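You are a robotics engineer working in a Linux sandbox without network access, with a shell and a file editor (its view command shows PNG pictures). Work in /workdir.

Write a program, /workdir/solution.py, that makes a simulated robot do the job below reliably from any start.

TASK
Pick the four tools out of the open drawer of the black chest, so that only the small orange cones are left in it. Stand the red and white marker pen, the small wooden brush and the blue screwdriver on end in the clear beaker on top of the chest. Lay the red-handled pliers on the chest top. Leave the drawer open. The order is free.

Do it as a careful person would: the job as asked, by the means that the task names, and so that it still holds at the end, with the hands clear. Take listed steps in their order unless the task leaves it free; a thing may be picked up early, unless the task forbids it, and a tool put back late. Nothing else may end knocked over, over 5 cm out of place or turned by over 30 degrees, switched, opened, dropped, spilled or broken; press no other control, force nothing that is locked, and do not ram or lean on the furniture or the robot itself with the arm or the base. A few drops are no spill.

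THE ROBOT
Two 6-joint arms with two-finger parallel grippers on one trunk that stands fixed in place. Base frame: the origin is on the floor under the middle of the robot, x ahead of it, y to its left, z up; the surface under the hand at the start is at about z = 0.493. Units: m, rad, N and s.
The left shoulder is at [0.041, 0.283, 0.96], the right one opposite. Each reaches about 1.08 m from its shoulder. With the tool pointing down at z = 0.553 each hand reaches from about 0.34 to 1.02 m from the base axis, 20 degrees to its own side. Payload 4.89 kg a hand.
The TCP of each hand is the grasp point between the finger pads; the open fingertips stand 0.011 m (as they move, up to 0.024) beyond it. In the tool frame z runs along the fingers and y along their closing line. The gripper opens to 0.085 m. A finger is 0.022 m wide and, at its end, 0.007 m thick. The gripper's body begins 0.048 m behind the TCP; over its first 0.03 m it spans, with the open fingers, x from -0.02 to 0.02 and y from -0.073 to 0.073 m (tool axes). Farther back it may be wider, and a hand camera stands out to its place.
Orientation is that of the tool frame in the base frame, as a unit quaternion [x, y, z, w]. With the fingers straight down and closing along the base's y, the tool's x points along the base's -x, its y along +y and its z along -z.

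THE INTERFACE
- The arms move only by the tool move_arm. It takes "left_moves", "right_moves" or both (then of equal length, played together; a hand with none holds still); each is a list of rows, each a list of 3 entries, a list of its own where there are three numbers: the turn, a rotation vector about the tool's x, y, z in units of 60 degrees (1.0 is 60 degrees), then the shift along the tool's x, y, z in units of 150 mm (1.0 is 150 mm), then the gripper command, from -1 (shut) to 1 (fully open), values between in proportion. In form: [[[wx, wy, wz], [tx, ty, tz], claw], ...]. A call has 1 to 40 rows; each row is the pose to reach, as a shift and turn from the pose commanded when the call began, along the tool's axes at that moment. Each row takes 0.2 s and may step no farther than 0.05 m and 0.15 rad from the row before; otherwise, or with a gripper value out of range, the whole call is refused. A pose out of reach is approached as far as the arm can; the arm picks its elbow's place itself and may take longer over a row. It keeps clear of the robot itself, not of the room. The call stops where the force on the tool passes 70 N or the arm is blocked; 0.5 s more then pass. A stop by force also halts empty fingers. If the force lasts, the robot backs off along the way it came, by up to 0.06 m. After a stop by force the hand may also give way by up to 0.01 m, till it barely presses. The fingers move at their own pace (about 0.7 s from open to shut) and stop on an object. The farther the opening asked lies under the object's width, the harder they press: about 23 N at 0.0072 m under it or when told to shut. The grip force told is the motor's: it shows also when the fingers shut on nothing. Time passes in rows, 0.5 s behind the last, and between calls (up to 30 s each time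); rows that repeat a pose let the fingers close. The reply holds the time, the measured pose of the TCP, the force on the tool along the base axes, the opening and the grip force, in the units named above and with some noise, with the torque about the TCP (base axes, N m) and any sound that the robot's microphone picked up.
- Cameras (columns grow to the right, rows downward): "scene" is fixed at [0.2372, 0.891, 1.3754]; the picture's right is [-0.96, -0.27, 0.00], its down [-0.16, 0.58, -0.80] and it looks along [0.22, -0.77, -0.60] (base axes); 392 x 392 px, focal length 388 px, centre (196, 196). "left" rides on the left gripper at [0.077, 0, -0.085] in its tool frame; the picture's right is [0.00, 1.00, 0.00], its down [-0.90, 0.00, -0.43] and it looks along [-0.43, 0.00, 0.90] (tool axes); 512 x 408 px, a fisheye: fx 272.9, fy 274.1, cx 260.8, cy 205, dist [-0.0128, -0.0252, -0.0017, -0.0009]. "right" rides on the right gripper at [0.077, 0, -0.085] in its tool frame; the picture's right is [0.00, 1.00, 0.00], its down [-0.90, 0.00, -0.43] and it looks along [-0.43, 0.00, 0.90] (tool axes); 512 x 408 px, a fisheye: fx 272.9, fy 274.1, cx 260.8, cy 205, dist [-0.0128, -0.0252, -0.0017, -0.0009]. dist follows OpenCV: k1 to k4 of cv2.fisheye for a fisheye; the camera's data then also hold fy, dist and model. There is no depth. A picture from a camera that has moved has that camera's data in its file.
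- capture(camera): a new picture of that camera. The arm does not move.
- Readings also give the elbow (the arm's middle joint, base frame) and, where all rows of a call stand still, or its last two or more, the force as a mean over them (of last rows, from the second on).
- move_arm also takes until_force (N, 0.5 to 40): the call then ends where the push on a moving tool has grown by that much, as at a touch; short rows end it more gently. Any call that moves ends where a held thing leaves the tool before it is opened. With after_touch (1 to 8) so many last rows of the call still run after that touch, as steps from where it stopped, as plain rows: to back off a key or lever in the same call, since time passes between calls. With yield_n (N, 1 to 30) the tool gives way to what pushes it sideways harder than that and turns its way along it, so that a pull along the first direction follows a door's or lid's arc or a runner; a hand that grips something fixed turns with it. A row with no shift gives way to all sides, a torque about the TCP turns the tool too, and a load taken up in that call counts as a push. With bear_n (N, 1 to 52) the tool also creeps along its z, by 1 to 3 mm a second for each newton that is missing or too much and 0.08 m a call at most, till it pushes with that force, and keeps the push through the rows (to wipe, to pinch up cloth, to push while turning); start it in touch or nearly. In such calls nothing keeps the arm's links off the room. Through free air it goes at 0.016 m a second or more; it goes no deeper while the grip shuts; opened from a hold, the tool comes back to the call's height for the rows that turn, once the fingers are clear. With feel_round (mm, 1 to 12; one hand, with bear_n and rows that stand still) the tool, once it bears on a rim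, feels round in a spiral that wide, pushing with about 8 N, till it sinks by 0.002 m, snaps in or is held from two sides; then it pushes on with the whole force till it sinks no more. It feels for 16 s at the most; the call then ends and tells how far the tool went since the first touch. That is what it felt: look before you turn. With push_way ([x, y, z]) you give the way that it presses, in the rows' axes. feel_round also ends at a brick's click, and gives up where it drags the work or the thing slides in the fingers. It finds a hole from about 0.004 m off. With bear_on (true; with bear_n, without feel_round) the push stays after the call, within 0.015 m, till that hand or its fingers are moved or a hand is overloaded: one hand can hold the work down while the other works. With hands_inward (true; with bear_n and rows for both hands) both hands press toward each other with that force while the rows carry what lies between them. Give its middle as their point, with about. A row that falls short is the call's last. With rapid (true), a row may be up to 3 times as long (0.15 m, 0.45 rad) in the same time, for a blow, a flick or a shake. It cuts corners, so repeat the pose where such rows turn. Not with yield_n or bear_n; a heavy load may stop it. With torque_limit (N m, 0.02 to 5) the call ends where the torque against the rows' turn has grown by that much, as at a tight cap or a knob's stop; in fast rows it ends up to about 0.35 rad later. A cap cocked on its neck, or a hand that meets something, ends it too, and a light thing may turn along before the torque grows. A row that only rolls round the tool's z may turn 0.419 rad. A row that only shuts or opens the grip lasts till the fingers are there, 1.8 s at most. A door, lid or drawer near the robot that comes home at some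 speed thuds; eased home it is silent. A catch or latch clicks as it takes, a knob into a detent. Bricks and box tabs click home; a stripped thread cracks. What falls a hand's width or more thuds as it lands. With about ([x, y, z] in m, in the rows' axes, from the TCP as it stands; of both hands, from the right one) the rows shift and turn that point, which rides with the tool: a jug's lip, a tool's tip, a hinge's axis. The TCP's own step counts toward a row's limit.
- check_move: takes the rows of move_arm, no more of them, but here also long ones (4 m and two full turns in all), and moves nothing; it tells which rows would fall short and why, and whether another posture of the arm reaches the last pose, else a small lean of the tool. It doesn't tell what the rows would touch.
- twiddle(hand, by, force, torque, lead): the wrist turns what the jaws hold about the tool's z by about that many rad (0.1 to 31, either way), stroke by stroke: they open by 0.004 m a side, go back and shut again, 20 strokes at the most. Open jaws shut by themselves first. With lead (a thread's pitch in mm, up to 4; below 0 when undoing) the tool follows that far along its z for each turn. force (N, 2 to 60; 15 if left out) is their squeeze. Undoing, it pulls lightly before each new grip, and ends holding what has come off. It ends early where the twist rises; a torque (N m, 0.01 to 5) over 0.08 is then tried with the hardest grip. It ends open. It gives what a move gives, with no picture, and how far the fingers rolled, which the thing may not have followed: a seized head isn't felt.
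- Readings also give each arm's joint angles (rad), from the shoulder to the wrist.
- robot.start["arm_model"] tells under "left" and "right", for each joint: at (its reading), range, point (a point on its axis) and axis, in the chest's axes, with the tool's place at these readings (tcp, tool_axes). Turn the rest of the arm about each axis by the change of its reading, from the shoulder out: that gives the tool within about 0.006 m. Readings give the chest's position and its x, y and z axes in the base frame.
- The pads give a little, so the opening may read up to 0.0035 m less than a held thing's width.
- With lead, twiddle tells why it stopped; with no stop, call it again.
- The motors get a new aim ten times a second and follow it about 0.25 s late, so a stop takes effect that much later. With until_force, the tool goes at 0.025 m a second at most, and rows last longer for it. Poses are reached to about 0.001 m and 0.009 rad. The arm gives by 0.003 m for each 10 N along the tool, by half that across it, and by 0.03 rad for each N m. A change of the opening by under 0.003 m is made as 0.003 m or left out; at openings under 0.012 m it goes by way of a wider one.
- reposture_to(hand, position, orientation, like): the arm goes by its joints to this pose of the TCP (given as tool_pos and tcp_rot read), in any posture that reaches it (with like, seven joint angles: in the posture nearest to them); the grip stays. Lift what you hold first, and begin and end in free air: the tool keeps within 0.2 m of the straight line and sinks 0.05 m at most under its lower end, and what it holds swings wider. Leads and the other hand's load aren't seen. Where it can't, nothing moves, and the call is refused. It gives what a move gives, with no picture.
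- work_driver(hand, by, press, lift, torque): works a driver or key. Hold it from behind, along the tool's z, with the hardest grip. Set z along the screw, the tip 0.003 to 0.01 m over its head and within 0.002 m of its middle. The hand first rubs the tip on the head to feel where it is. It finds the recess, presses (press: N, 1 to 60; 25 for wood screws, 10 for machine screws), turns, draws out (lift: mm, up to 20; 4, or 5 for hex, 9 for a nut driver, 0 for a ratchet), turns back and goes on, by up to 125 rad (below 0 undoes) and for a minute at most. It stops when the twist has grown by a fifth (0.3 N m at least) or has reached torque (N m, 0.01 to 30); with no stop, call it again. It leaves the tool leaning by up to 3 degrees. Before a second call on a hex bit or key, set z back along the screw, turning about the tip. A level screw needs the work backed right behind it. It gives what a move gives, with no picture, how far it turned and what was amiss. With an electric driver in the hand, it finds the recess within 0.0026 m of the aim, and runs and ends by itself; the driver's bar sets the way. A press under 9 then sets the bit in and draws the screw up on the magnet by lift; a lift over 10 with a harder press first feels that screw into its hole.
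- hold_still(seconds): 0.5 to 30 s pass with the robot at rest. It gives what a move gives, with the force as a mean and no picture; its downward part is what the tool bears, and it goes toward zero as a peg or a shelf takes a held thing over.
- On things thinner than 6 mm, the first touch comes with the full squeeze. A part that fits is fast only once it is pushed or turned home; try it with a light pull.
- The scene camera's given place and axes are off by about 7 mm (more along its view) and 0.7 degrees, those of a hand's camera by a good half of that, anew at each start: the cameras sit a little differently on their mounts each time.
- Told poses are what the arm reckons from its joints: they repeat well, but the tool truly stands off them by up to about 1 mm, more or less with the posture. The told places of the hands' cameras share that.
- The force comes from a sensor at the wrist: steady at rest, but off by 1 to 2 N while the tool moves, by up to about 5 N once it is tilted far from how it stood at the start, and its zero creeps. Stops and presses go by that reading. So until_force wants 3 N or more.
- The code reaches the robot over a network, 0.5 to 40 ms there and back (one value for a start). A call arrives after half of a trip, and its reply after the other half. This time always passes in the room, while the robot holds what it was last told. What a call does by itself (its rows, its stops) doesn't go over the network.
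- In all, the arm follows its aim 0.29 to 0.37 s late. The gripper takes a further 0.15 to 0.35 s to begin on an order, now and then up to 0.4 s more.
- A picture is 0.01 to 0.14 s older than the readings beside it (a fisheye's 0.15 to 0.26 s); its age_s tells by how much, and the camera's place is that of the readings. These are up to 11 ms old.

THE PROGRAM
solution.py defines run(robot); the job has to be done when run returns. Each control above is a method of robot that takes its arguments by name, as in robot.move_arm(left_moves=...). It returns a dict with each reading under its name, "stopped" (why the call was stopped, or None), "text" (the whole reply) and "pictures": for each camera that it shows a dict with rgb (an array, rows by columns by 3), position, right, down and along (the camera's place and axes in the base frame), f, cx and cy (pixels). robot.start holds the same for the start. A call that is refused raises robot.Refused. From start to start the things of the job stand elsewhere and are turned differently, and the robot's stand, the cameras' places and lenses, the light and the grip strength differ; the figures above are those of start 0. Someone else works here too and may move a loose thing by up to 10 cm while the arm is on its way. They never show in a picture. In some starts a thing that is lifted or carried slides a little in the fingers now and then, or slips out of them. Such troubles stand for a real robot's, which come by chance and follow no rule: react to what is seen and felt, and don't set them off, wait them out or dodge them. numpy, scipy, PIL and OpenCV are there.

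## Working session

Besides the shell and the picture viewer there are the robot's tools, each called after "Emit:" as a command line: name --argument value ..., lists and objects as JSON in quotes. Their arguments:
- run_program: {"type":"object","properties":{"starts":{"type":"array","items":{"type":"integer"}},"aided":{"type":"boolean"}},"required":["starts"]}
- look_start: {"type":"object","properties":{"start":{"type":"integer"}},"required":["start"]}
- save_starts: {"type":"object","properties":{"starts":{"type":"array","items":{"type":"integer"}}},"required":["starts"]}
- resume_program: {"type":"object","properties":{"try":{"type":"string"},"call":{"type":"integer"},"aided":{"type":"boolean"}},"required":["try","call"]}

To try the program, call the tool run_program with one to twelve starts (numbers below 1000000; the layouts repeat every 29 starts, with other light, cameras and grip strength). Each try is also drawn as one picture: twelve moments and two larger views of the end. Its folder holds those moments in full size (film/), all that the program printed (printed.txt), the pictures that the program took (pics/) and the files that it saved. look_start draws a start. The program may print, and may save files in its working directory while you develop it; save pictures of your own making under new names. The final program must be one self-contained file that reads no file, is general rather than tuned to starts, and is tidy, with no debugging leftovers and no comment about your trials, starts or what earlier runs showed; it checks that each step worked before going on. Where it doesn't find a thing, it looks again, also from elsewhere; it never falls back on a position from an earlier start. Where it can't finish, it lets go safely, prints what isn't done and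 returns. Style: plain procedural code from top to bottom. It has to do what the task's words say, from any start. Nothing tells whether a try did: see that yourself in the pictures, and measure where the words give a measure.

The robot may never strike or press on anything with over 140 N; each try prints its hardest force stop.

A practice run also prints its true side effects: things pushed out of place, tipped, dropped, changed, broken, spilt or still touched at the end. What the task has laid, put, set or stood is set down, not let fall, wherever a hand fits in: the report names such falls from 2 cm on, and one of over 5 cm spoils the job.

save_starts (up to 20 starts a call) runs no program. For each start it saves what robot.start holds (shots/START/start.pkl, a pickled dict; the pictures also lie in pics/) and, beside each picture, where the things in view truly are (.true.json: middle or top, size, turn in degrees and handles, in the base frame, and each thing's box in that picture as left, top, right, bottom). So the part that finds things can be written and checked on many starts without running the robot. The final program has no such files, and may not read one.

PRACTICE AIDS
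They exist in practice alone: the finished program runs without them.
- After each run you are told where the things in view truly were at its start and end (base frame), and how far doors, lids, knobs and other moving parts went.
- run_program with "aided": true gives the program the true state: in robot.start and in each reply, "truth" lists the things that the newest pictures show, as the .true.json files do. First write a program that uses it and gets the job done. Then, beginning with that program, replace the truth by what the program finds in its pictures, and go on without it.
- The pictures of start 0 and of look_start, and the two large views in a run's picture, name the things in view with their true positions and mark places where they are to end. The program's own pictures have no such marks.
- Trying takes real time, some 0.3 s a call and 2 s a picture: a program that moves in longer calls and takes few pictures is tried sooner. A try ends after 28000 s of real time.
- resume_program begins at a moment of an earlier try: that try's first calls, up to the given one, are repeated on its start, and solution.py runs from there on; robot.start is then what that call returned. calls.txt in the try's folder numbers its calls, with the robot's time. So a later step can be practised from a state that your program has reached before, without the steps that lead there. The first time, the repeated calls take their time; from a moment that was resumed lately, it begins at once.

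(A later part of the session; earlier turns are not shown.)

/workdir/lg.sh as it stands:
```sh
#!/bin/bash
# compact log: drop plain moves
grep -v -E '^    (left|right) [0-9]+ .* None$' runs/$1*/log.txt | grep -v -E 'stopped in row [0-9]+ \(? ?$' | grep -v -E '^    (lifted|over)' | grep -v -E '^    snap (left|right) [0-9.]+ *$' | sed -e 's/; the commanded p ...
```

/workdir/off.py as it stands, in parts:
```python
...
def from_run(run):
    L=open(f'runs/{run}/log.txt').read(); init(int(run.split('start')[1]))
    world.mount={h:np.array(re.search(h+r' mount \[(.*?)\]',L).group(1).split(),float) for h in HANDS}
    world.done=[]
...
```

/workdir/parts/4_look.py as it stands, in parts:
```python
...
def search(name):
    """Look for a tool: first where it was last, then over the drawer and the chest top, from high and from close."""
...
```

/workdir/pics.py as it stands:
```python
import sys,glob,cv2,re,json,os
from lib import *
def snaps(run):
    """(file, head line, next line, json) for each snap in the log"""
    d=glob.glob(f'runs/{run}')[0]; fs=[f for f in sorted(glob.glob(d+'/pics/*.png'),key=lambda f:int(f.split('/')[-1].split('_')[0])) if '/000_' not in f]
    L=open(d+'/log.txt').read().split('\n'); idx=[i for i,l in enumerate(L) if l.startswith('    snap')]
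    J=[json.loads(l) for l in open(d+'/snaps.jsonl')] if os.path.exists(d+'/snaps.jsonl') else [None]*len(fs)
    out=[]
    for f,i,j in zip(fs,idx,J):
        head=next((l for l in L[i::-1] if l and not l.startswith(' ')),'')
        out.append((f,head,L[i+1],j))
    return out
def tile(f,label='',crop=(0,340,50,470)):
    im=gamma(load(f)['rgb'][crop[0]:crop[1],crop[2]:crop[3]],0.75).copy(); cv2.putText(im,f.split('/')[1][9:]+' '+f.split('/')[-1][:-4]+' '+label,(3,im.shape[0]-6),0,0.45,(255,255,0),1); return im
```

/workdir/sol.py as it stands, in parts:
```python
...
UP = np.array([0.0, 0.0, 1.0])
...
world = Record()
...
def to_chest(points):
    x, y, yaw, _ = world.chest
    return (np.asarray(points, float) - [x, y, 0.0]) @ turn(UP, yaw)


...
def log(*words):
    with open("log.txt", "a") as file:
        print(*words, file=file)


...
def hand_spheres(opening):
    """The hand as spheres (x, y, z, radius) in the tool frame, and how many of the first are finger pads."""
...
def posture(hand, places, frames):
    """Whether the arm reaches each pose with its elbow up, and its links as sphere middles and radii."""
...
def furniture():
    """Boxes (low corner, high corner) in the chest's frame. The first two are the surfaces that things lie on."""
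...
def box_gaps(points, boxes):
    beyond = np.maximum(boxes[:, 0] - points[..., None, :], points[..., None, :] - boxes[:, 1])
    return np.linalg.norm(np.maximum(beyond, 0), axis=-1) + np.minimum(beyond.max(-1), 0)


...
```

Emit:
run_program --starts '[59,61,62,65,68,72,74,75,76,77,78,83]' --aided true

```text
start 59: the program ran to its end; ended at 1848 s after 597 calls; force stops 0; side effects: none; picture: runs/012_start59/film.png
truly, at the start (base frame, m): precision screwdriver middle [0.618, -0.185, 0.5], turned -90.0 degrees; lab beaker middle [1.046, -0.101, 0.867], turned 129.0 degrees; dusting brush middle [0.802, 0.035, 0.498], turned -116.0 degrees; marker pen middle [0.586, 0.236, 0.502], turned 51.0 degrees; pliers middle [0.814, -0.164, 0.501], turned 127.0 degrees; black chest top top [1.055, 0.255, 0.82], turned -90.0 degrees
truly, at the end (base frame, m): lab beaker middle [1.044, -0.099, 0.867], turned 132.0 degrees; dusting brush middle [0.822, -0.103, 0.499], turned 110.0 degrees; marker pen middle [1.022, -0.099, 0.892], turned 33.0 degrees; pliers middle [0.908, 0.088, 0.828], turned -105.0 degrees; black chest top top [1.055, 0.255, 0.82], turned -90.0 degrees
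truly, parts that move: top black chest drawer slides from 0 (shut) to 343 (open) mm: 0 at the start, 0 to 0 on the way, 0 at the end; second black chest drawer slides from 0 (shut) to 343 (open) mm: 340 at the start, 340 to 340 on the way, 340 at the end; screwdriver swivel top turns from 0 (shut) to 360 (open) degrees: 0 at the start, -91.9 to 0 on the way, -91.9 at the end; third black chest drawer slides from 0 (shut) to 343 (open) mm: 0 at the start, 0 to 0 on the way, 0 at the end
the right hand stopped on its way: stopped in row 8 (right hand): the held thing left the tool; the commanded pose is now the measured one
the brush does not go into the beaker
the brush slipped out of the fingers
the brush does not go into the beaker
the brush does not go into the beaker
the brush slipped out of the fingers
the fingers missed the brush
the fingers missed the brush
the fingers missed the brush
the fingers missed the brush
the fingers missed the brush
the fingers missed the brush
the fingers missed the brush
the fingers missed the brush
the fingers missed the brush
the fingers missed the brush
the fingers missed the brush
the fingers missed the brush
the fingers missed the brush
the fingers missed the brush
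the fingers missed the brush
the fingers missed the brush
not done: the brush

start 61: the program ran to its end; ended at 1626 s after 505 calls; force stops 0; side effects: none; picture: runs/012_start61/film.png
truly, at the start (base frame, m): precision screwdriver middle [0.619, -0.185, 0.5], turned -90.0 degrees; lab beaker middle [0.933, -0.331, 0.867], turned 134.0 degrees; dusting brush middle [0.777, 0.213, 0.498], turned 84.0 degrees; marker pen middle [0.612, 0.157, 0.502], turned 176.0 degrees; pliers middle [0.668, -0.126, 0.501], turned 174.0 degrees; black chest top top [1.055, 0.255, 0.82], turned -90.0 degrees
truly, at the end (base frame, m): lab beaker middle [0.933, -0.331, 0.867], turned 134.0 degrees; dusting brush middle [0.635, 0.249, 0.499], turned -77.0 degrees; marker pen middle [0.924, -0.318, 0.889], turned -27.0 degrees; pliers middle [0.957, -0.088, 0.828], turned 167.0 degrees; black chest top top [1.055, 0.255, 0.82], turned -90.0 degrees
truly, parts that move: screwdriver swivel top turns from 0 (shut) to 360 (open) degrees: 0 at the start, -1.4 to 0 on the way, -1.4 at the end; top black chest drawer slides from 0 (shut) to 343 (open) mm: 0 at the start, 0 to 0 on the way, 0 at the end; second black chest drawer slides from 0 (shut) to 343 (open) mm: 340 at the start, 339.8 to 340 on the way, 339.8 at the end; third black chest drawer slides from 0 (shut) to 343 (open) mm: 0 at the start, 0 to 0 on the way, 0 at the end
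the fingers did not meet the surface beside the pliers
the left hand stopped on its way: stopped in row 5 (left hand): the held thing left the tool; the commanded pose is now the measured one
the right hand stopped on its way: stopped in row 9 (right hand): the held thing left the tool; the commanded pose is now the measured one
the fingers missed the brush
the fingers missed the brush
the fingers missed the brush
the fingers missed the brush
the fingers missed the brush
the fingers missed the brush
the fingers missed the brush
the fingers missed the brush
the fingers missed the brush
the fingers missed the brush
the fingers missed the brush
the fingers missed the brush
the fingers missed the brush
the fingers missed the brush
the fingers missed the brush
the fingers missed the brush
the fingers missed the brush
the fingers missed the brush
not done: the brush

start 62: the program ran to its end; ended at 639 s after 207 calls; force stops 0; side effects: none; picture: runs/012_start62/film.png
truly, at the start (base frame, m): precision screwdriver middle [0.618, -0.185, 0.5], turned -90.0 degrees; lab beaker middle [0.925, -0.125, 0.867], turned 78.0 degrees; dusting brush middle [0.653, 0.278, 0.498], turned -98.0 degrees; marker pen middle [0.587, 0.172, 0.502], turned -66.0 degrees; pliers middle [0.799, -0.094, 0.501], turned -139.0 degrees; black chest top top [1.055, 0.255, 0.82], turned -90.0 degrees
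truly, at the end (base frame, m): precision screwdriver middle [0.931, -0.146, 0.897], turned -101.0 degrees; lab beaker middle [0.925, -0.125, 0.867], turned 78.0 degrees; dusting brush middle [0.907, -0.113, 0.888], turned 178.0 degrees; marker pen middle [0.942, -0.113, 0.891], turned -131.0 degrees; pliers middle [0.928, 0.12, 0.828], turned -135.0 degrees; black chest top top [1.055, 0.255, 0.82], turned -90.0 degrees
truly, parts that move: screwdriver swivel top turns from 0 (shut) to 360 (open) degrees: 0 at the start, 0 to 0 on the way, -0 at the end; top black chest drawer slides from 0 (shut) to 343 (open) mm: 0 at the start, 0 to 0 on the way, 0 at the end; second black chest drawer slides from 0 (shut) to 343 (open) mm: 340 at the start, 339.9 to 340 on the way, 339.9 at the end; third black chest drawer slides from 0 (shut) to 343 (open) mm: 0 at the start, 0 to 0 on the way, 0 at the end
the left hand stopped on its way: stopped in row 31 (left hand): the held thing left the tool; the commanded pose is now the measured one
the right hand stopped on its way: stopped in row 18 (right hand): the held thing left the tool; the commanded pose is now the measured one

start 65: the program ran to its end; ended at 1202 s after 465 calls; force stops 0; side effects: none; picture: runs/012_start65/film.png
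truly, at the start (base frame, m): precision screwdriver middle [0.568, -0.135, 0.5], turned -90.0 degrees; lab beaker middle [0.932, 0.091, 0.867], turned 143.0 degrees; dusting brush middle [0.527, 0.407, 0.498], turned 68.0 degrees; marker pen middle [0.531, 0.249, 0.502], turned -61.0 degrees; pliers middle [0.759, 0.212, 0.501], turned 104.0 degrees; black chest top top [1.005, 0.305, 0.82], turned -90.0 degrees
truly, at the end (base frame, m): precision screwdriver middle [0.951, 0.077, 0.896], turned -91.0 degrees; lab beaker middle [0.932, 0.091, 0.867], turned 144.0 degrees; dusting brush middle [0.924, 0.108, 0.888], turned 144.0 degrees; marker pen middle [0.913, 0.089, 0.891], turned 59.0 degrees; pliers middle [0.873, 0.324, 0.828], turned 105.0 degrees; black chest top top [1.005, 0.305, 0.82], turned -90.0 degrees
truly, parts that move: top black chest drawer slides from 0 (shut) to 343 (open) mm: 0 at the start, 0 to 0 on the way, 0 at the end; second black chest drawer slides from 0 (shut) to 343 (open) mm: 340 at the start, 340 to 343 on the way, 343 at the end; screwdriver swivel top turns from 0 (shut) to 360 (open) degrees: 0 at the start, -0.2 to 0 on the way, -0.2 at the end; third black chest drawer slides from 0 (shut) to 343 (open) mm: 0 at the start, 0 to 0 on the way, 0 at the end
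the left hand stopped on its way: stopped in row 8 (left hand): the held thing left the tool; the commanded pose is now the measured one
the brush is not seen in the beaker
the brush is not to be seen
the brush is not to be seen
the brush is not to be seen
not done: the brush

start 68: the program ran to its end; ended at 624 s after 199 calls; force stops 0; side effects: none; picture: runs/012_start68/film.png
truly, at the start (base frame, m): precision screwdriver middle [0.618, -0.235, 0.5], turned -90.0 degrees; lab beaker middle [1.01, -0.199, 0.867], turned 57.0 degrees; dusting brush middle [0.618, 0.273, 0.498], turned 178.0 degrees; marker pen middle [0.567, 0.186, 0.502], turned -67.0 degrees; pliers middle [0.781, -0.176, 0.501], turned 128.0 degrees; black chest top top [1.055, 0.205, 0.82], turned -90.0 degrees
truly, at the end (base frame, m): precision screwdriver middle [1.022, -0.219, 0.897], turned -92.0 degrees; lab beaker middle [1.01, -0.199, 0.867], turned 57.0 degrees; dusting brush middle [0.988, -0.195, 0.889], turned -176.0 degrees; marker pen middle [1.017, -0.18, 0.891], turned -106.0 degrees; pliers middle [0.921, 0.01, 0.828], turned 105.0 degrees; black chest top top [1.055, 0.205, 0.82], turned -90.0 degrees
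truly, parts that move: top black chest drawer slides from 0 (shut) to 343 (open) mm: 0 at the start, 0 to 0 on the way, 0 at the end; second black chest drawer slides from 0 (shut) to 343 (open) mm: 340 at the start, 340 to 340 on the way, 340 at the end; screwdriver swivel top turns from 0 (shut) to 360 (open) degrees: 0 at the start, 0 to 0.1 on the way, 0.1 at the end; third black chest drawer slides from 0 (shut) to 343 (open) mm: 0 at the start, 0 to 0 on the way, 0 at the end

start 72: the program ran to its end; ended at 661 s after 211 calls; force stops 0; side effects: none; picture: runs/012_start72/film.png
truly, at the start (base frame, m): precision screwdriver middle [0.618, -0.235, 0.5], turned -90.0 degrees; lab beaker middle [0.986, -0.355, 0.867], turned 167.0 degrees; dusting brush middle [0.748, 0.205, 0.498], turned 16.0 degrees; marker pen middle [0.598, 0.158, 0.502], turned -46.0 degrees; pliers middle [0.798, -0.006, 0.501], turned 93.0 degrees; black chest top top [1.055, 0.205, 0.82], turned -90.0 degrees
truly, at the end (base frame, m): precision screwdriver middle [0.984, -0.377, 0.897], turned -116.0 degrees; lab beaker middle [0.986, -0.355, 0.867], turned 167.0 degrees; marker pen middle [1.0, -0.345, 0.891], turned -152.0 degrees; pliers middle [0.96, -0.084, 0.828], turned 45.0 degrees; black chest top top [1.055, 0.205, 0.82], turned -90.0 degrees
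truly, parts that move: top black chest drawer slides from 0 (shut) to 343 (open) mm: 0 at the start, 0 to 0 on the way, 0 at the end; second black chest drawer slides from 0 (shut) to 343 (open) mm: 340 at the start, 340 to 340 on the way, 340 at the end; screwdriver swivel top turns from 0 (shut) to 360 (open) degrees: 0 at the start, -0.1 to 0 on the way, -0.1 at the end; third black chest drawer slides from 0 (shut) to 343 (open) mm: 0 at the start, 0 to 0 on the way, 0 at the end
the screwdriver lies otherwise than planned

start 74: the program ran to its end; ended at 1732 s after 552 calls; force stops 0; side effects: beaker was pushed out of place; picture: runs/012_start74/film.png
truly, at the start (base frame, m): precision screwdriver middle [0.618, -0.135, 0.5], turned -90.0 degrees; lab beaker middle [0.941, -0.065, 0.867], turned 18.0 degrees; dusting brush middle [0.815, 0.261, 0.498], turned -124.0 degrees; marker pen middle [0.599, 0.249, 0.502], turned -54.0 degrees; pliers middle [0.851, -0.116, 0.501], turned 77.0 degrees; black chest top top [1.055, 0.305, 0.82], turned -90.0 degrees
truly, at the end (base frame, m): precision screwdriver middle [0.891, -0.043, 0.887], turned -4.0 degrees; lab beaker middle [0.899, -0.037, 0.867], turned 9.0 degrees; dusting brush middle [0.912, -0.036, 0.883], turned -11.0 degrees; marker pen middle [0.896, -0.019, 0.889], turned -11.0 degrees; pliers middle [0.922, 0.164, 0.828], turned 90.0 degrees; black chest top top [1.055, 0.305, 0.82], turned -90.0 degrees
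truly, parts that move: screwdriver swivel top turns from 0 (shut) to 360 (open) degrees: 0 at the start, -59 to 0.4 on the way, -55.3 at the end; top black chest drawer slides from 0 (shut) to 343 (open) mm: 0 at the start, 0 to 0 on the way, 0 at the end; second black chest drawer slides from 0 (shut) to 343 (open) mm: 340 at the start, 340 to 343 on the way, 343 at the end
the left hand stopped on its way: stopped in row 22 (left hand): the held thing left the tool; the commanded pose is now the measured one
the marker does not go into the beaker
the screwdriver slipped out of the fingers
the brush does not go into the beaker
the brush does not go into the beaker
the brush slipped out of the fingers
the left hand stopped on its way: stopped in row 22 (left hand): the held thing left the tool; the commanded pose is now the measured one
the brush does not go into the beaker
the right hand stopped on its way: stopped in row 31 (right hand): the held thing left the tool; the commanded pose is now the measured one
the brush does not go into the beaker
the brush does not go into the beaker

start 75: the program ran to its end; ended at 588 s after 189 calls; force stops 0; side effects: none; picture: runs/012_start75/film.png
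truly, at the start (base frame, m): precision screwdriver middle [0.418, -0.285, 0.5], turned -90.0 degrees; lab beaker middle [0.855, -0.116, 0.867], turned 109.0 degrees; dusting brush middle [0.612, 0.245, 0.498], turned -17.0 degrees; marker pen middle [0.408, 0.064, 0.502], turned -124.0 degrees; pliers middle [0.608, -0.045, 0.501], turned 106.0 degrees; black chest top top [0.855, 0.155, 0.82], turned -90.0 degrees
truly, at the end (base frame, m): precision screwdriver middle [0.863, -0.137, 0.895], turned -101.0 degrees; lab beaker middle [0.855, -0.116, 0.867], turned 109.0 degrees; dusting brush middle [0.832, -0.122, 0.889], turned -159.0 degrees; marker pen middle [0.85, -0.094, 0.891], turned -68.0 degrees; pliers middle [0.738, 0.082, 0.828], turned 120.0 degrees; black chest top top [0.855, 0.155, 0.82], turned -90.0 degrees
truly, parts that move: top black chest drawer slides from 0 (shut) to 343 (open) mm: 0 at the start, 0 to 0 on the way, 0 at the end; second black chest drawer slides from 0 (shut) to 343 (open) mm: 340 at the start, 340 to 340.2 on the way, 340.2 at the end; screwdriver swivel top turns from 0 (shut) to 360 (open) degrees: 0 at the start, 0 to 0.1 on the way, 0.1 at the end

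start 76: the program ran to its end; ended at 571 s after 196 calls; force stops 0; side effects: none; picture: runs/012_start76/film.png
truly, at the start (base frame, m): precision screwdriver middle [0.418, -0.285, 0.5], turned -90.0 degrees; lab beaker middle [0.888, -0.295, 0.867], turned 58.0 degrees; dusting brush middle [0.409, 0.252, 0.498], turned -126.0 degrees; marker pen middle [0.411, 0.08, 0.502], turned -56.0 degrees; pliers middle [0.594, 0.119, 0.501], turned 60.0 degrees; black chest top top [0.855, 0.155, 0.82], turned -90.0 degrees
truly, at the end (base frame, m): precision screwdriver middle [0.891, -0.316, 0.896], turned -113.0 degrees; dusting brush middle [0.867, -0.285, 0.889], turned 167.0 degrees; marker pen middle [0.901, -0.28, 0.891], turned -130.0 degrees; pliers middle [0.738, 0.098, 0.828], turned 60.0 degrees; black chest top top [0.855, 0.155, 0.82], turned -90.0 degrees
truly, parts that move: top black chest drawer slides from 0 (shut) to 343 (open) mm: 0 at the start, 0 to 0 on the way, 0 at the end; second black chest drawer slides from 0 (shut) to 343 (open) mm: 340 at the start, 340 to 340 on the way, 340 at the end; screwdriver swivel top turns from 0 (shut) to 360 (open) degrees: 0 at the start, -0.1 to 0 on the way, -0.1 at the end

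start 77: the program ran to its end; ended at 1158 s after 339 calls; force stops 0; side effects: chest drawer3 was changed; driver/cap came off; pressed on chest drawer3 with the arm or base; picture: runs/012_start77/film.png
truly, at the start (base frame, m): precision screwdriver middle [0.568, -0.185, 0.5], turned -90.0 degrees; lab beaker middle [0.94, -0.306, 0.867], turned 55.0 degrees; dusting brush middle [0.769, 0.243, 0.498], turned -144.0 degrees; marker pen middle [0.567, 0.166, 0.502], turned -89.0 degrees; pliers middle [0.761, 0.083, 0.501], turned 80.0 degrees; black chest top top [1.005, 0.255, 0.82], turned -90.0 degrees
truly, at the end (base frame, m): precision screwdriver middle [0.825, -0.25, 0.5], turned 143.0 degrees; lab beaker middle [0.94, -0.306, 0.867], turned 55.0 degrees; dusting brush middle [0.943, -0.33, 0.89], turned -50.0 degrees; marker pen middle [0.959, -0.296, 0.891], turned -142.0 degrees; pliers middle [0.869, -0.062, 0.828], turned 89.0 degrees; black chest top top [1.005, 0.255, 0.82], turned -90.0 degrees
truly, parts that move: top black chest drawer slides from 0 (shut) to 343 (open) mm: 0 at the start, 0 to 0 on the way, 0 at the end; second black chest drawer slides from 0 (shut) to 343 (open) mm: 340 at the start, 301.8 to 340.1 on the way, 339.6 at the end; screwdriver swivel top turns from 0 (shut) to 360 (open) degrees: 0 at the start, 0 to 4.4 on the way, 4.4 at the end; white cupboard door turns from 0 (shut) to 108 (open) degrees: 0 at the start, 0 to 0 on the way, 0 at the end; third black chest drawer slides from 0 (shut) to 343 (open) mm: 0 at the start, 0 to 0 on the way, 0 at the end
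the right hand stopped on its way: stopped in row 20 (right hand): the held thing left the tool; the commanded pose is now the measured one
the brush lies otherwise than planned
there is no way to get at the screwdriver
there is no way to get at the screwdriver
not done: the screwdriver

start 78: the program ran to its end; ended at 2073 s after 628 calls; force stops 0; side effects: none; picture: runs/012_start78/film.png
truly, at the start (base frame, m): precision screwdriver middle [0.619, -0.185, 0.5], turned -90.0 degrees; lab beaker middle [0.899, -0.244, 0.867], turned -155.0 degrees; dusting brush middle [0.607, 0.351, 0.498], turned -166.0 degrees; marker pen middle [0.589, 0.229, 0.502], turned 50.0 degrees; pliers middle [0.797, 0.171, 0.501], turned -108.0 degrees; black chest top top [1.055, 0.255, 0.82], turned -90.0 degrees
truly, at the end (base frame, m): precision screwdriver middle [0.911, -0.265, 0.9], turned -19.0 degrees; lab beaker middle [0.899, -0.244, 0.867], turned -155.0 degrees; dusting brush middle [0.727, 0.285, 0.499], turned -80.0 degrees; marker pen middle [0.886, -0.235, 0.889], turned -15.0 degrees; pliers middle [0.905, 0.176, 0.828], turned -105.0 degrees; black chest top top [1.055, 0.255, 0.82], turned -90.0 degrees
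truly, parts that move: screwdriver swivel top turns from 0 (shut) to 360 (open) degrees: 0 at the start, -3.4 to 0 on the way, -3.2 at the end; top black chest drawer slides from 0 (shut) to 343 (open) mm: 0 at the start, 0 to 0 on the way, 0 at the end; second black chest drawer slides from 0 (shut) to 343 (open) mm: 340 at the start, 340 to 340.1 on the way, 340 at the end; third black chest drawer slides from 0 (shut) to 343 (open) mm: 0 at the start, 0 to 0 on the way, 0 at the end
the right hand stopped on its way: stopped in row 4 (right hand): the held thing left the tool; the commanded pose is now the measured one
the pliers slipped out of the fingers
the right hand stopped on its way: stopped in row 7 (right hand): the held thing left the tool; the commanded pose is now the measured one
the marker slipped out of the fingers
the marker slipped out of the fingers
the left hand stopped on its way: stopped in row 10 (left hand): the held thing left the tool; the commanded pose is now the measured one
the screwdriver slipped out of the fingers
the right hand stopped on its way: stopped in row 12 (right hand): the held thing left the tool; the commanded pose is now the measured one
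the right hand stopped on its way: stopped in row 26 (right hand): the held thing left the tool; the commanded pose is now the measured one
the fingers missed the brush
the fingers missed the brush
the fingers missed the brush
the fingers missed the brush
the fingers missed the brush
the fingers missed the brush
the fingers missed the brush
the fingers missed the brush
the fingers missed the brush
the fingers missed the brush
the fingers missed the brush
the fingers missed the brush
the fingers missed the brush
the fingers missed the brush
the fingers missed the brush
the fingers missed the brush
not done: the brush

start 83: the program ran to its end; ended at 903 s after 296 calls; force stops 0; side effects: none; picture: runs/012_start83/film.png
truly, at the start (base frame, m): precision screwdriver middle [0.619, -0.185, 0.5], turned -90.0 degrees; lab beaker middle [0.889, -0.293, 0.867], turned -10.0 degrees; dusting brush middle [0.573, 0.322, 0.498], turned -89.0 degrees; marker pen middle [0.604, 0.181, 0.502], turned 19.0 degrees; pliers middle [0.81, 0.114, 0.501], turned 130.0 degrees; black chest top top [1.055, 0.255, 0.82], turned -90.0 degrees
truly, at the end (base frame, m): precision screwdriver middle [0.9, -0.314, 0.898], turned 83.0 degrees; lab beaker middle [0.889, -0.293, 0.867], turned -10.0 degrees; dusting brush middle [0.87, -0.296, 0.888], turned 164.0 degrees; marker pen middle [0.898, -0.276, 0.891], turned -112.0 degrees; pliers middle [0.938, 0.13, 0.828], turned 135.0 degrees; black chest top top [1.055, 0.255, 0.82], turned -90.0 degrees
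truly, parts that move: screwdriver swivel top turns from 0 (shut) to 360 (open) degrees: 0 at the start, 0 to 23.9 on the way, 23.8 at the end; top black chest drawer slides from 0 (shut) to 343 (open) mm: 0 at the start, 0 to 0 on the way, 0 at the end; second black chest drawer slides from 0 (shut) to 343 (open) mm: 340 at the start, 339.9 to 340 on the way, 339.9 at the end; white cupboard door turns from 0 (shut) to 108 (open) degrees: 0 at the start, 0 to 0 on the way, 0 at the end; third black chest drawer slides from 0 (shut) to 343 (open) mm: 0 at the start, 0 to 0 on the way, 0 at the end
the right hand stopped on its way: stopped in row 20 (right hand): the held thing left the tool; the commanded pose is now the measured one
the right hand stopped on its way: stopped in row 12 (right hand): the held thing left the tool; the commanded pose is now the measured one
the left hand stopped on its way: stopped in row 8 (left hand): the held thing left the tool; the commanded pose is now the measured one
the right hand stopped on its way: stopped in row 6 (right hand): the held thing left the tool; the commanded pose is now the measured one
```

```bash
cd /workdir && for r in 012_start61 012_start78 012_start59; do grep -B8 "missed the brush" runs/$r/log.txt | grep -E "pick brush|early|right 4 |left 4 " | head -8 | cut -c1-100; done; echo; grep -h -A12 "^pick brush.*0.054" runs/012_start{62,65,68,72,75,76,83,74}/log.txt | grep -A2 "early" | grep -E "(right|left) 4 " | awk '{print $(NF-1)}' | tr '\n' ' '
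```

```text
  early 0.00035292625823324375
    right 4 {} t 700 [0.6983 0.1734 0.5214] [-0.2 -1.1  0.5] 0.0065 None
    right 4 {} t 702 [0.6983 0.1734 0.5214] [-0.2 -1.2  0.6] 0.0359 None
  early 0.00045292625823323274
    right 4 {} t 742 [0.7007 0.176  0.5211] [ 0.  -0.8  0. ] 0.0065 None
    right 4 {} t 744 [0.7007 0.176  0.5211] [ 0.2 -0.7  0. ] 0.0359 None
  early 0.00045292625823323274
    right 4 {} t 784 [0.7037 0.1783 0.5206] [-0.2 -1.3  0.6] 0.0065 None
  early 0.0006388467470030967
    right 4 {} t 1209 [0.7351 0.2203 0.5191] [-0.1  0.6 -0.3] 0.0064 None
    right 4 {} t 1211 [0.7351 0.2203 0.5191] [-0.1  0.5 -0.4] 0.036 None
  early 0.00043884674700300774
    right 4 {} t 1265 [0.7381 0.2211 0.5196] [ 0.   0.2 -0.4] 0.0064 None
    right 4 {} t 1267 [0.7381 0.2211 0.5196] [ 0.2  0.  -0.5] 0.036 None
  early 0.00023884674700302977
    right 4 {} t 1318 [0.7405 0.2213 0.5186] [ 0.1 -0.2 -0.4] 0.0067 None
  early 0.0004117004093355803
    right 4 {} t 1102 [ 0.7675 -0.0329  0.5204] [ 0.4 -0.2 -1.7] 0.0063 None
    right 4 {} t 1104 [ 0.7675 -0.0329  0.5204] [ 0.4 -0.1 -2. ] 0.0359 None
  early 0.00011170040933550229
    right 4 {} t 1145 [ 0.7702 -0.0322  0.5202] [ 0.4 -0.4 -0.8] 0.0063 None
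    right 4 {} t 1147 [ 0.7702 -0.0322  0.5202] [ 0.5 -0.3 -0.7] 0.0359 None
  early 0.00021170040933549128
    right 4 {} t 1187 [ 0.7726 -0.0307  0.5206] [ 0.5 -0.1 -1.5] 0.0063 None

0.014 0.0141 0.0141 0.014 0.0139 0.014 0.014 0.0139 0.0139 0.0141 0.0141 0.0141 0.0141 0.0141 0.0141 0.0141 0.0141 
```

```bash
cd /workdir && ./lg.sh 012_start74 130 | grep -v "^    see" | awk '/^pick marker.*0.054/{f=1} f' | grep -v -E "^  early|until_force': [34]\} .* 0.0[2-9][0-9]* stopped" | head -90
```

```text
pick marker right 35.0 -0.054 1.0 0.038
    snap right 0.0167 inhand along 2 y 1 across -12 tilt 85
  rim [ 0.9454 -0.063   0.914 ] 0.49 0.2
  plan [22. 82. 60.] 0.0128
    snap right 0.0167 inhand along 2 y 1 across -13 tilt 85
  rim [ 0.9454 -0.063   0.914 ] 0.45 0.2
  plan [22. 82. 60.] 0.0128
    snap right 0.0167 inhand along 5 y 2 across -13 tilt 85
  rim [ 0.9454 -0.063   0.914 ] 0.46 0.21
  plan [22. 82. 60.] 0.0128
TROUBLE the marker does not go into the beaker
  lay 0.0047
pick marker right 35.0 -0.054 1.0 0.038
    snap right 0.0167 inhand along -0 y 2 across -3 tilt 81
  rim [ 0.9454 -0.063   0.914 ] 0.46 0.21
  plan [22. 82. 60.] 0.0128
    snap right 0.0167 inhand along 0 y 2 across -3 tilt 94
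  rim [ 0.9414 -0.063   0.914 ] 0.37 0.2
  stand 0.0025
  rim [ 0.9434 -0.064   0.914 ] 0.45 0.15
  standing marker 0.5 [('scr', False, np.float64(0.07)), ('bru', False, np.float64(0.03))]
pick scr right 0.0 -0.03 -1 0.0335
    right 8 {} t 615 [ 0.6419 -0.1349  0.5693] [ 0.   0.2 -0.8] 0.0 stopped in row 5 (right hand): the held thing left the tool
TROUBLE the scr slipped out of the fingers
pick scr right 0.0 -0.03 -1 0.0335
  lay 0.0003
pick scr right 45.0 -0.05 1.0 0.0345
    snap right 0.0123 inhand along -9 y 1 across -2 tilt 180
  rim [ 0.9444 -0.065   0.914 ] 0.41 0.15
  plan [ 22. 322. 300.] 0.0108
    snap right 0.0123 inhand along -9 y 1 across -2 tilt 177
  rim [ 0.9404 -0.065   0.914 ] 0.43 0.21
  stand -0.0041
  rim [ 0.9454 -0.064   0.914 ] 0.43 0.17
  standing scr 0.27 [('mar', True, np.float64(0.49)), ('bru', False, np.float64(0.03))]
pick brush right 45.0 0.054 -1.0 0.036
    snap right 0.0141 inhand along 1 y 1 across -0 tilt 88
  rim [ 0.9454 -0.063   0.914 ] 0.45 0.14
  plan [ 22. 172. 150.] 0.0116
    snap right 0.0141 inhand along 0 y -0 across 0 tilt 90
  rim [ 0.9404 -0.065   0.914 ] 0.46 0.16
  stand 0.0483
    snap right 0.0141 inhand along 1 y 1 across -3 tilt 89
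  rim [ 0.9494 -0.06    0.914 ] 0.43 0.17
  plan [ 22. 172. 150.] 0.0116
    snap right 0.0141 inhand along 0 y 1 across -2 tilt 92
  rim [ 0.9404 -0.064   0.914 ] 0.43 0.25
    snap right 0.0141 inhand along 1 y 1 across -2 tilt 89
  rim [ 0.9454 -0.063   0.914 ] 0.46 0.14
  plan [ 22. 172. 150.] 0.0116
    snap right 0.0141 inhand along 0 y 0 across -1 tilt 93
  rim [ 0.9404 -0.065   0.914 ] 0.44 0.24
  stand 0.0464
TROUBLE the brush does not go into the beaker
  lay -0.0004
pick brush right 45.0 0.054 -1.0 0.036
    snap right 0.0141 inhand along 0 y 1 across 1 tilt 87
  rim [ 0.9454 -0.063   0.914 ] 0.35 0.18
  plan [ 22. 172. 150.] 0.0116
    snap right 0.0141 inhand along -0 y 1 across 0 tilt 90
  rim [ 0.9374 -0.063   0.914 ] 0.46 0.25
  stand 0.0478
    snap right 0.0141 inhand along 2 y 0 across -3 tilt 91
  rim [ 0.9384 -0.062   0.914 ] 0.34 0.16
  plan [ 22. 172. 150.] 0.0116
    snap right 0.0141 inhand along 3 y 1 across -4 tilt 94
  rim [ 0.9344 -0.062   0.914 ] 0.45 0.25
  stand 0.0308
    snap right 0.0141 inhand along 3 y -0 across -4 tilt 92
  rim [ 0.9364 -0.059   0.914 ] 0.36 0.15
  plan [ 22. 172. 150.] 0.0116
    snap right 0.0141 inhand along 4 y -0 across -5 tilt 95
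  rim [ 0.9314 -0.061   0.914 ] 0.47 0.25
  stand 0.0308
TROUBLE the brush does not go into the beaker
  lay -0.0005
pick brush right 45.0 0.054 -1.0 0.036
    right 8 {} t 1086 [0.7648 0.0325 0.5911] [ 0.4 -1.3  0.3] 0.0 stopped in row 8 (right hand): the held thing left the tool
TROUBLE the brush slipped out of the fingers
pick brush left 45.0 0.054 -1.0 0.036
    left 40 {} t 1144 [0.7219 0.0378 0.8327] [-2.4 -0.5  0.5] 0.0 stopped in row 22 (left hand): the held thing left the tool
TROUBLE the left hand stopped on its way: stopped in row 22 (left hand): the held thing left the tool
    drawer moved [-0.0042 -0.0041 -0.004  -0.0039 -0.0042 -0.0041]
pick brush right -15.0 -0.04 -1 0.0288
  lay 0.0028
pick brush right 35.0 0.054 -1.0 0.036
    snap right 0.0141 inhand along -0 y 1 across 1 tilt 77
  rim [ 0.9324 -0.056   0.914 ] 0.39 0.14
  plan [ 23. 173. 150.] 0.0106
    snap right 0.0141 inhand along 3 y 1 across -1 tilt 91
```

```bash
cd /workdir && cat > st1.py <<'E'
from pics import *
import glob
for d in sorted(glob.glob('runs/'+sys.argv[1]+'*')):
    run=d[5:]; S=snaps(run); L=open(d+'/log.txt').read().split('\n'); out=[]; last=None
    H=[l for l in L if l.startswith('    snap')]
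    for s,h in zip(S,H):
        m=re.search(r'along (\S+) y (\S+) across (\S+)',h)
        if m and max(abs(int(m[1])),abs(int(m[3])))>5:
            o=f"{s[3]['grip'][0][:3]}{s[3]['grip'][3]}({m[1]},{m[2]},{m[3]})"
            if o!=last: out.append(o); last=o
    st=[]; seen={}
    for s in S:
        T={t['name']:t for t in s[3]['truth'] or []}; b=T.get('lab beaker')
        for n in s[3]['stood']:
            t=next((t for k,t in T.items() if n in k and 'swivel' not in k),None)
            if t and b:
                o=np.array(t['centre'])-b['centre']; r=np.hypot(*o[:2])*1000; a=(np.degrees(np.arctan2(o[1],o[0])-float(s[3]['stood'][n]))+180)%360-180
                if n not in seen or abs(seen[n]-r)>6: st.append(f'{n[:3]} r{r:.0f} a{a:.0f}'); seen[n]=r
    print(run[9:],' '.join(out),'|',', '.join(st))
E
python3 st1.py 012; grep -h "  stand " runs/012*/log.txt | awk '{printf "%s ", $2=="None"?"N":int($2*1000)}'
```

```text
59 scr45(-8,-0,-3) scr45(-9,-0,-3) bru35(3,-1,-6) bru35(5,0,-6) bru35(5,-1,-6) bru45(8,-0,-4) bru45(13,0,-4) bru45(13,1,-4) bru45(13,0,-4) | mar r22 a2, scr r8 a-108
61  | mar r16 a79, scr r22 a7
62  | mar r19 a-0, scr r22 a5, bru r22 a7
65 scr45(-6,-0,-0) bru45(3,-0,-8) bru45(2,-0,-9) bru45(5,-0,-8) bru45(10,-0,-7) | mar r16 a95, scr r24 a21, bru r19 a-14
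68 scr45(-6,1,0) | mar r21 a0, scr r23 a3, bru r22 a6
72 scr45(-6,1,0) | mar r17 a1, scr r22 a-9, bru r23 a-14
74 mar35(2,1,-12) mar35(2,1,-13) mar35(5,2,-13) scr45(-9,1,-2) bru35(4,0,-6) bru35(5,1,-6) | mar r21 a-0, scr r8 a-112, bru r13 a-170
75 scr45(-6,0,-0) | mar r23 a-8, scr r22 a-0, bru r24 a-7
76  | mar r20 a-5, scr r21 a-1, bru r23 a11
77 bru35(-11,-1,-0) bru35(-12,-1,-0) | mar r21 a5, bru r24 a-0
78 mar25(0,1,-6) mar25(1,0,-6) | mar r16 a70, scr r24 a-12
83  | mar r19 a-7, scr r24 a4, bru r19 a-15
3 -4 50 33 33 49 49 34 32 63 63 0 1 3 0 1 1 -1 52 30 8 0 -1 1 0 -1 0 2 -4 48 46 47 30 30 29 27 51 28 28 51 29 50 30 4 0 -1 0 -1 0 0 -2 -9 1 3 0 1 1 
```

```bash
cd /workdir && grep -n -E "stopped in row|TROUBLE|^pick|^push|drawer moved" runs/012_start77/log.txt | grep -v "until_force" | cut -c1-150; echo; grep -h "standing " runs/012*/log.txt | sed -e 's/np.float64//g' -e "s/[()',]//g" | awk '{printf "%s:%s ",substr($2,1,3),$3}'; echo; echo NEG; grep -h "standing " runs/012*/log.txt | grep -o "('[a-z]*', False, np.float64([0-9.]*)" | sed -e 's/np.float64//g' -e "s/[()',]//g" | sort -k1,1 -k3,3r | awk '{c[$1]++; if(c[$1]<5) printf "%s:%s ",$1,$3}'
```

```text
37:push pliers right False 0.03259537702798843 0.0050961062908172605 to [0.7205 0.0917 0.5015] 70.16550395237226
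50:push pliers right False 0.02215348905324936 0.007999479418992997 to [0.7103 0.0802 0.5015] 84.01543448322369
62:pick pliers right 0.0 0.005 1 0.062151739597321704
83:pick marker right 0.0 0.0 1 0.038
106:pick marker right 45.0 -0.054 1.0 0.038
136:pick screwdriver left 0.0 -0.03 -1 0.0335
160:pick screwdriver right 45.0 -0.05 1.0 0.0345
174:    right 40 {} t 524 [ 0.7355 -0.2266  0.9007] [-0.4 -0.3  0. ] 0.0 stopped in row 20 (right hand): the held thing left the tool; the commanded p
175:TROUBLE the right hand stopped on its way: stopped in row 20 (right hand): the held thing left the tool; the commanded pose is now the measured on
181:push screwdriver right False 0.03587715458869934 0.0035580702126026126 to [ 0.7451 -0.199   0.499 ] 30.294427883078264
192:push screwdriver right False 0.017797711849212645 0.0024691790342330905 to [ 0.7742 -0.2235  0.499 ] 24.887913253812737
202:push screwdriver right False 0.03121779990196228 0.0024497032165527316 to [ 0.7766 -0.2121  0.499 ] 13.680380381656775
213:push screwdriver right False 0.028436672687530515 0.0023658283054828616 to [ 0.7836 -0.2161  0.499 ] 13.14454858586268
223:push screwdriver right True -1 0.00392675070464611 to [ 0.7814 -0.2452  0.499 ] 53.20119484079486
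235:push screwdriver right True -1 0.00270229434967041 to [ 0.7851 -0.2449  0.499 ] 53.10592761308364
242:pick brush right -30.0 0.034 1 0.034
247:TROUBLE the brush lies otherwise than planned
248:push brush right False 0.024587987422943117 0.007520138865709305 to [0.7953 0.2663 0.497 ] 187.14362589364077
262:pick brush right 35.0 0.054 -1.0 0.036
300:push screwdriver right False 0.03587715458869934 0.0036353774368762942 to [ 0.7459 -0.1987  0.499 ] 30.372759438893638
311:push screwdriver right False 0.017804089546203612 0.002458140999078748 to [ 0.7758 -0.2236  0.499 ] 24.87569434925174
321:push screwdriver right False 0.03121779990196228 0.002428018301725385 to [ 0.7785 -0.2124  0.499 ] 13.607765522128226
332:push screwdriver right False 0.027529625654220582 0.002358321845531461 to [ 0.7851 -0.2162  0.499 ] 13.07285539698151
342:push screwdriver right True -1 0.0028806482106447217 to [ 0.7828 -0.2455  0.499 ] 53.27747828957574
354:push screwdriver right True -1 0.0025656246244907376 to [ 0.7874 -0.2453  0.499 ] 53.024586581736315
365:TROUBLE there is no way to get at the screwdriver
369:TROUBLE there is no way to get at the screwdriver

mar:0.5 scr:0.25 mar:0.45 scr:0.45 mar:0.5 scr:0.48 bru:0.3 mar:0.33 scr:0.5 bru:0.13 bru:0.13 bru:0.05 bru:0.05 bru:0.14 bru:0.05 bru:0.04 bru:0.13 bru:0.06 bru:0.07 bru:0.1 bru:0.02 bru:0.09 mar:0.5 scr:0.42 bru:0.49 mar:0.5 scr:0.43 bru:0.45 mar:0.5 scr:0.27 bru:0.3 mar:0.5 scr:0.46 bru:0.46 mar:0.5 scr:0.46 bru:0.49 mar:0.5 bru:0.42 mar:0.48 scr:0.41 mar:0.5 scr:0.45 bru:0.4 
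NEG
bru:0.24 bru:0.23 bru:0.21 bru:0.17 scr:0.41 scr:0.35 scr:0.31 scr:0.3 
```

```bash
cd /workdir && sed -n 174,242p runs/012_start77/log.txt | grep -v "snap" | sed -e "s/{'until_force': /{/" -e 's/stopped in row \([0-9]*\).*/STOP\1/' -e 's/ brush:[^ ]* *[^ ]* *[^ ]*,[0-9]*//' -e 's/\(\.[0-9]\{4\}\)[0-9]*/\1/g' | cut -c1-130; grep -h "left the tool; the" runs/012*/log.txt runs/01[01]*/log.txt | grep -v TROUBLE | awk '{for(i=1;i<=NF;i++) if($i ~ /\]$/){gsub(/\]/,"",$i); printf "%s ",$i; break}}'
```

```text
    right 40 {} t 524 [ 0.7355 -0.2266  0.9007] [-0.4 -0.3  0. ] 0.0 STOP20
TROUBLE the right hand stopped on its way: STOP20
    right 17 {} t 529 [ 0.7107 -0.1991  0.7966] [-0.3 -0.8  0.4] 0.0 None
    right 4 {} t 531 [ 0.7107 -0.1992  0.7967] [-0.2 -1.1  0.5] 0.0848 None
    cones gone [(array([ 0.628, -0.005,  0.496]), np.float64(0.0))]
    see screwdriver:0.93/1.00/0.91/0.00@[ 0.7879 -0.2457],53 5 6
push screwdriver right False 0.0358 0.0035 to [ 0.7451 -0.199   0.499 ] 30.2944
    right 4 {} t 545 [ 0.7107 -0.1992  0.7967] [ 0.  -0.5  0.5] 0.0 None
    right 16 {} t 549 [ 0.7499 -0.2435  0.5967] [-1.7 -1.7  1.2] 0.0 None
    right 29 {4} t 558 [ 0.7864 -0.2561  0.5485] [-2.  -2.1  1.3] 0.0 STOP28
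    right 18 {8} t 562 [ 0.7532 -0.2374  0.6246] [-2.1 -2.1  1.1] 0.0 None
    right 16 {} t 567 [ 0.7212 -0.2226  0.7351] [-1.4 -1.   1.2] 0.0 None
    right 4 {} t 569 [ 0.7209 -0.2224  0.7353] [-1.3 -1.3  0.5] 0.0851 None
    cones gone [(array([ 0.628, -0.064,  0.496]), np.float64(0.88))]
    see screwdriver:0.91/1.00/0.86/0.00@[ 0.7952 -0.2455],53 1 5
push screwdriver right False 0.0177 0.0024 to [ 0.7742 -0.2235  0.499 ] 24.8879
    right 4 {} t 581 [ 0.7209 -0.2224  0.7353] [-1.3 -1.1  0.5] 0.0 None
    right 10 {} t 584 [ 0.743  -0.266   0.5975] [-2.  -2.1  1.3] 0.0 None
    right 29 {4} t 593 [ 0.7756 -0.2804  0.5524] [-1.9 -1.9  1.1] 0.0 STOP27
    right 18 {8} t 597 [ 0.7419 -0.262   0.6283] [-1.6 -2.3  0.9] 0.0 None
    right 16 {} t 601 [ 0.7136 -0.2345  0.7894] [-1.2 -0.6  0.3] 0.0 None
    right 4 {} t 604 [ 0.7135 -0.2345  0.7894] [-1.  -0.6  0.6] 0.0851 None
    see screwdriver:0.92/1.00/0.88/0.00@[ 0.8021 -0.2449],53 2 6
push screwdriver right False 0.0312 0.0024 to [ 0.7766 -0.2121  0.499 ] 13.6803
    right 4 {} t 616 [ 0.7135 -0.2345  0.7894] [-1.2 -0.5  0.2] 0.0 None
    right 16 {} t 620 [ 0.7497 -0.2647  0.5968] [-2.  -1.6  0.9] 0.0 None
    right 29 {4} t 630 [ 0.7832 -0.2799  0.553 ] [-2.  -1.8  1.1] 0.0 STOP27
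    right 18 {8} t 634 [ 0.7504 -0.2613  0.6291] [-2.2 -2.3  0.6] 0.0 None
    right 16 {} t 638 [ 0.7127 -0.2277  0.7886] [-1.3 -0.5  0.9] 0.0 None
    right 4 {} t 640 [ 0.7127 -0.2279  0.7887] [-1.6 -0.7  0.5] 0.0851 None
    cones gone [(array([ 0.636, -0.065,  0.495]), np.float64(0.89))]
    see screwdriver:0.92/1.00/0.87/0.00@[ 0.8093 -0.2454],53 2 5
push screwdriver right False 0.0284 0.0023 to [ 0.7836 -0.2161  0.499 ] 13.1445
    right 4 {} t 653 [ 0.7127 -0.2279  0.7887] [-1.2 -1.   0.5] 0.0 None
    right 17 {} t 657 [ 0.7527 -0.2702  0.5969] [-2.3 -2.1  1.1] 0.0 None
    right 29 {4} t 666 [ 0.7875 -0.2854  0.5518] [-2.1 -1.9  0.9] 0.0 STOP27
    right 18 {8} t 671 [ 0.7548 -0.2667  0.628 ] [-1.8 -1.9  0.6] 0.0 None
    right 16 {} t 675 [ 0.7128 -0.2302  0.7894] [-1.2 -1.   0.9] 0.0 None
    right 4 {} t 677 [ 0.7127 -0.2305  0.7894] [-1.3 -1.   0.7] 0.0851 None
    see screwdriver:0.91/0.96/0.86/0.00@[ 0.8164 -0.2453],53 2 6
push screwdriver right True -1 0.0039 to [ 0.7814 -0.2452  0.499 ] 53.2011
    right 4 {} t 692 [ 0.7128 -0.2305  0.7894] [-1.2 -0.9  0.7] 0.0 None
    right 17 {} t 696 [ 0.7513 -0.2591  0.6059] [-2.4 -1.5  1.3] 0.0 None
    right 21 {4} t 703 [ 0.7845 -0.277   0.5375] [-2.  -1.9  1.1] 0.0 None
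    right 18 {3} t 706 [ 0.7891 -0.2771  0.5519] [-1.8 -2.   0.9] 0.0 STOP8
    right 18 {8} t 710 [ 0.756  -0.2576  0.628 ] [-1.9 -2.   0.8] 0.0 None
    right 16 {} t 715 [ 0.7129 -0.2456  0.7892] [-0.8 -0.9  0.1] 0.0 None
    right 4 {} t 717 [ 0.7128 -0.2455  0.7892] [-1.  -1.   0.2] 0.0851 None
    cones gone [(array([ 0.65 , -0.065,  0.495]), np.float64(0.88))]
    see screwdriver:0.91/0.92/0.86/0.00@[ 0.8201 -0.2451],53 2 6
push screwdriver right True -1 0.0027 to [ 0.7851 -0.2449  0.499 ] 53.1059
    right 4 {} t 731 [ 0.7128 -0.2455  0.7892] [-0.8 -0.8  0.2] 0.0 None
    right 15 {} t 735 [ 0.7538 -0.2588  0.6061] [-2.3 -1.7  0.9] 0.0 None
    right 21 {4} t 742 [ 0.7857 -0.2769  0.5375] [-2.  -1.9  0.8] 0.0 None
    right 18 {3} t 745 [ 0.7913 -0.2785  0.5524] [-1.8 -1.9  0.9] 0.0 STOP8
    right 18 {8} t 750 [ 0.7581 -0.2592  0.6278] [-1.9 -2.2  0.4] 0.0 None
pick brush right -30.0 0.034 1 0.034
0.7282 0.5279 0.5904 0.6079  0.6086 0.8782 0.7027 0.8999 0.5693 0.5911 0.8327 0.6474 0.9007 0.6675 0.5439 0.6507 0.5982 0.5727 0.6087 0.5614 0.6989 0.8373 0.8137  0.7016 0.6079 0.8707 0.8735  0.8824 0.5912 0.5766 0.6088 0.5261 0.5775  0.5894 0.6065 0.6084 0.5148 0.5759 
```

```bash
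cd /workdir && sed -n 185p runs/012_start77/log.txt | cut -c1-330; cat > t12.py <<'E'
from off import *
run='012_start77'; from_run(run); S=snaps(run)
for s in S:
    if s[1].startswith('push screwdriver') and s[3]['opening']<0.01:
        j=s[3]; world.chest=np.array(j['chest']); fr=np.array(j['frame']); pl=np.array(j['place'])-0.03*UP+0.06*fr[:,2]
        ok,links,r=posture('right',pl[None],fr[None]); g=box_gaps(to_chest(links[0]),furniture())-r[:,None]
        sp,_=hand_spheres(0.0); gh=box_gaps(to_chest(pl+sp[:,:3]@fr.T),furniture()[2:])-sp[:,3:]
        print(s[0][-13:],pl.round(3),fr[:,2].round(2),'link',np.unravel_index(g.argmin(),g.shape)[0],np.unravel_index(g.argmin(),g.shape)[1],g.min().round(4),to_chest(links[0][g.min(1).argmin()]).round(3),'hand',gh.min().round(4),sp[gh.min(1).argmin()].round(3),gh.min(0).argmin()+2,world.chest[3].round(3))
E
python3 t12.py; ls runs/012_start77/film | head -20
```

```text
    right 29 {'until_force': 4} t 558 [ 0.7864 -0.2561  0.5485] [-2.  -2.1  1.3] 0.0 stopped in row 28 (right hand): the arm was blocked (forearm on something outside); the commanded pose is now the measured one
208_right.png [ 0.783 -0.262  0.52 ] [ 0.54 -0.32 -0.78] link 6 5 0.0032 [-0.412 -0.59   0.655] hand 0.0119 [-0.044  0.008 -0.086  0.014] 7 -0.534
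219_right.png [ 0.776 -0.285  0.521] [ 0.55 -0.31 -0.78] link 6 5 0.0024 [-0.423 -0.61   0.654] hand 0.0083 [-0.006 -0.059 -0.062  0.009] 5 -0.534
230_right.png [ 0.782 -0.284  0.52 ] [ 0.54 -0.32 -0.78] link 6 5 0.0024 [-0.416 -0.608  0.654] hand 0.0099 [-0.006 -0.059 -0.062  0.009] 5 -0.534
241_right.png [ 0.785 -0.29   0.52 ] [ 0.54 -0.32 -0.78] link 6 5 0.0023 [-0.414 -0.613  0.654] hand 0.0039 [-0.006 -0.059 -0.062  0.009] 5 -0.534
252_right.png [ 0.784 -0.278  0.529] [ 0.54 -0.32 -0.78] link 6 5 0.0125 [-0.413 -0.603  0.665] hand 0.0037 [-0.044  0.008 -0.086  0.014] 7 -0.534
264_right.png [ 0.786 -0.278  0.53 ] [ 0.54 -0.32 -0.78] link 6 5 0.0116 [-0.411 -0.603  0.664] hand 0.0022 [-0.044  0.008 -0.086  0.014] 7 -0.534
325_right.png [ 0.783 -0.262  0.52 ] [ 0.54 -0.32 -0.78] link 6 5 0.0045 [-0.41  -0.589  0.656] hand 0.0115 [-0.044  0.008 -0.086  0.014] 7 -0.534
335_right.png [ 0.776 -0.283  0.52 ] [ 0.54 -0.31 -0.78] link 6 5 0.0036 [-0.421 -0.609  0.656] hand 0.0095 [-0.006 -0.059 -0.062  0.009] 5 -0.534
346_right.png [ 0.785 -0.285  0.52 ] [ 0.55 -0.32 -0.77] link 6 5 0.0011 [-0.414 -0.609  0.653] hand 0.0084 [-0.006 -0.059 -0.062  0.009] 5 -0.534
357_right.png [ 0.788 -0.29   0.521] [ 0.54 -0.32 -0.78] link 6 5 0.0025 [-0.412 -0.614  0.654] hand 0.0033 [-0.006 -0.059 -0.062  0.009] 5 -0.534
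367_right.png [ 0.784 -0.279  0.53 ] [ 0.54 -0.32 -0.78] link 6 5 0.0133 [-0.412 -0.603  0.665] hand 0.0031 [-0.044  0.008 -0.086  0.014] 7 -0.534
379_right.png [ 0.785 -0.277  0.53 ] [ 0.54 -0.31 -0.78] link 6 5 0.0123 [-0.412 -0.603  0.664] hand 0.003 [-0.044  0.008 -0.086  0.014] 7 -0.534
00_0s.png
01_47s.png
02_74s.png
03_127s.png
04_199s.png
05_258s.png
06_381s.png
07_471s.png
08_666s.png
09_933s.png
10_1036s.png
11_1158s.png
```

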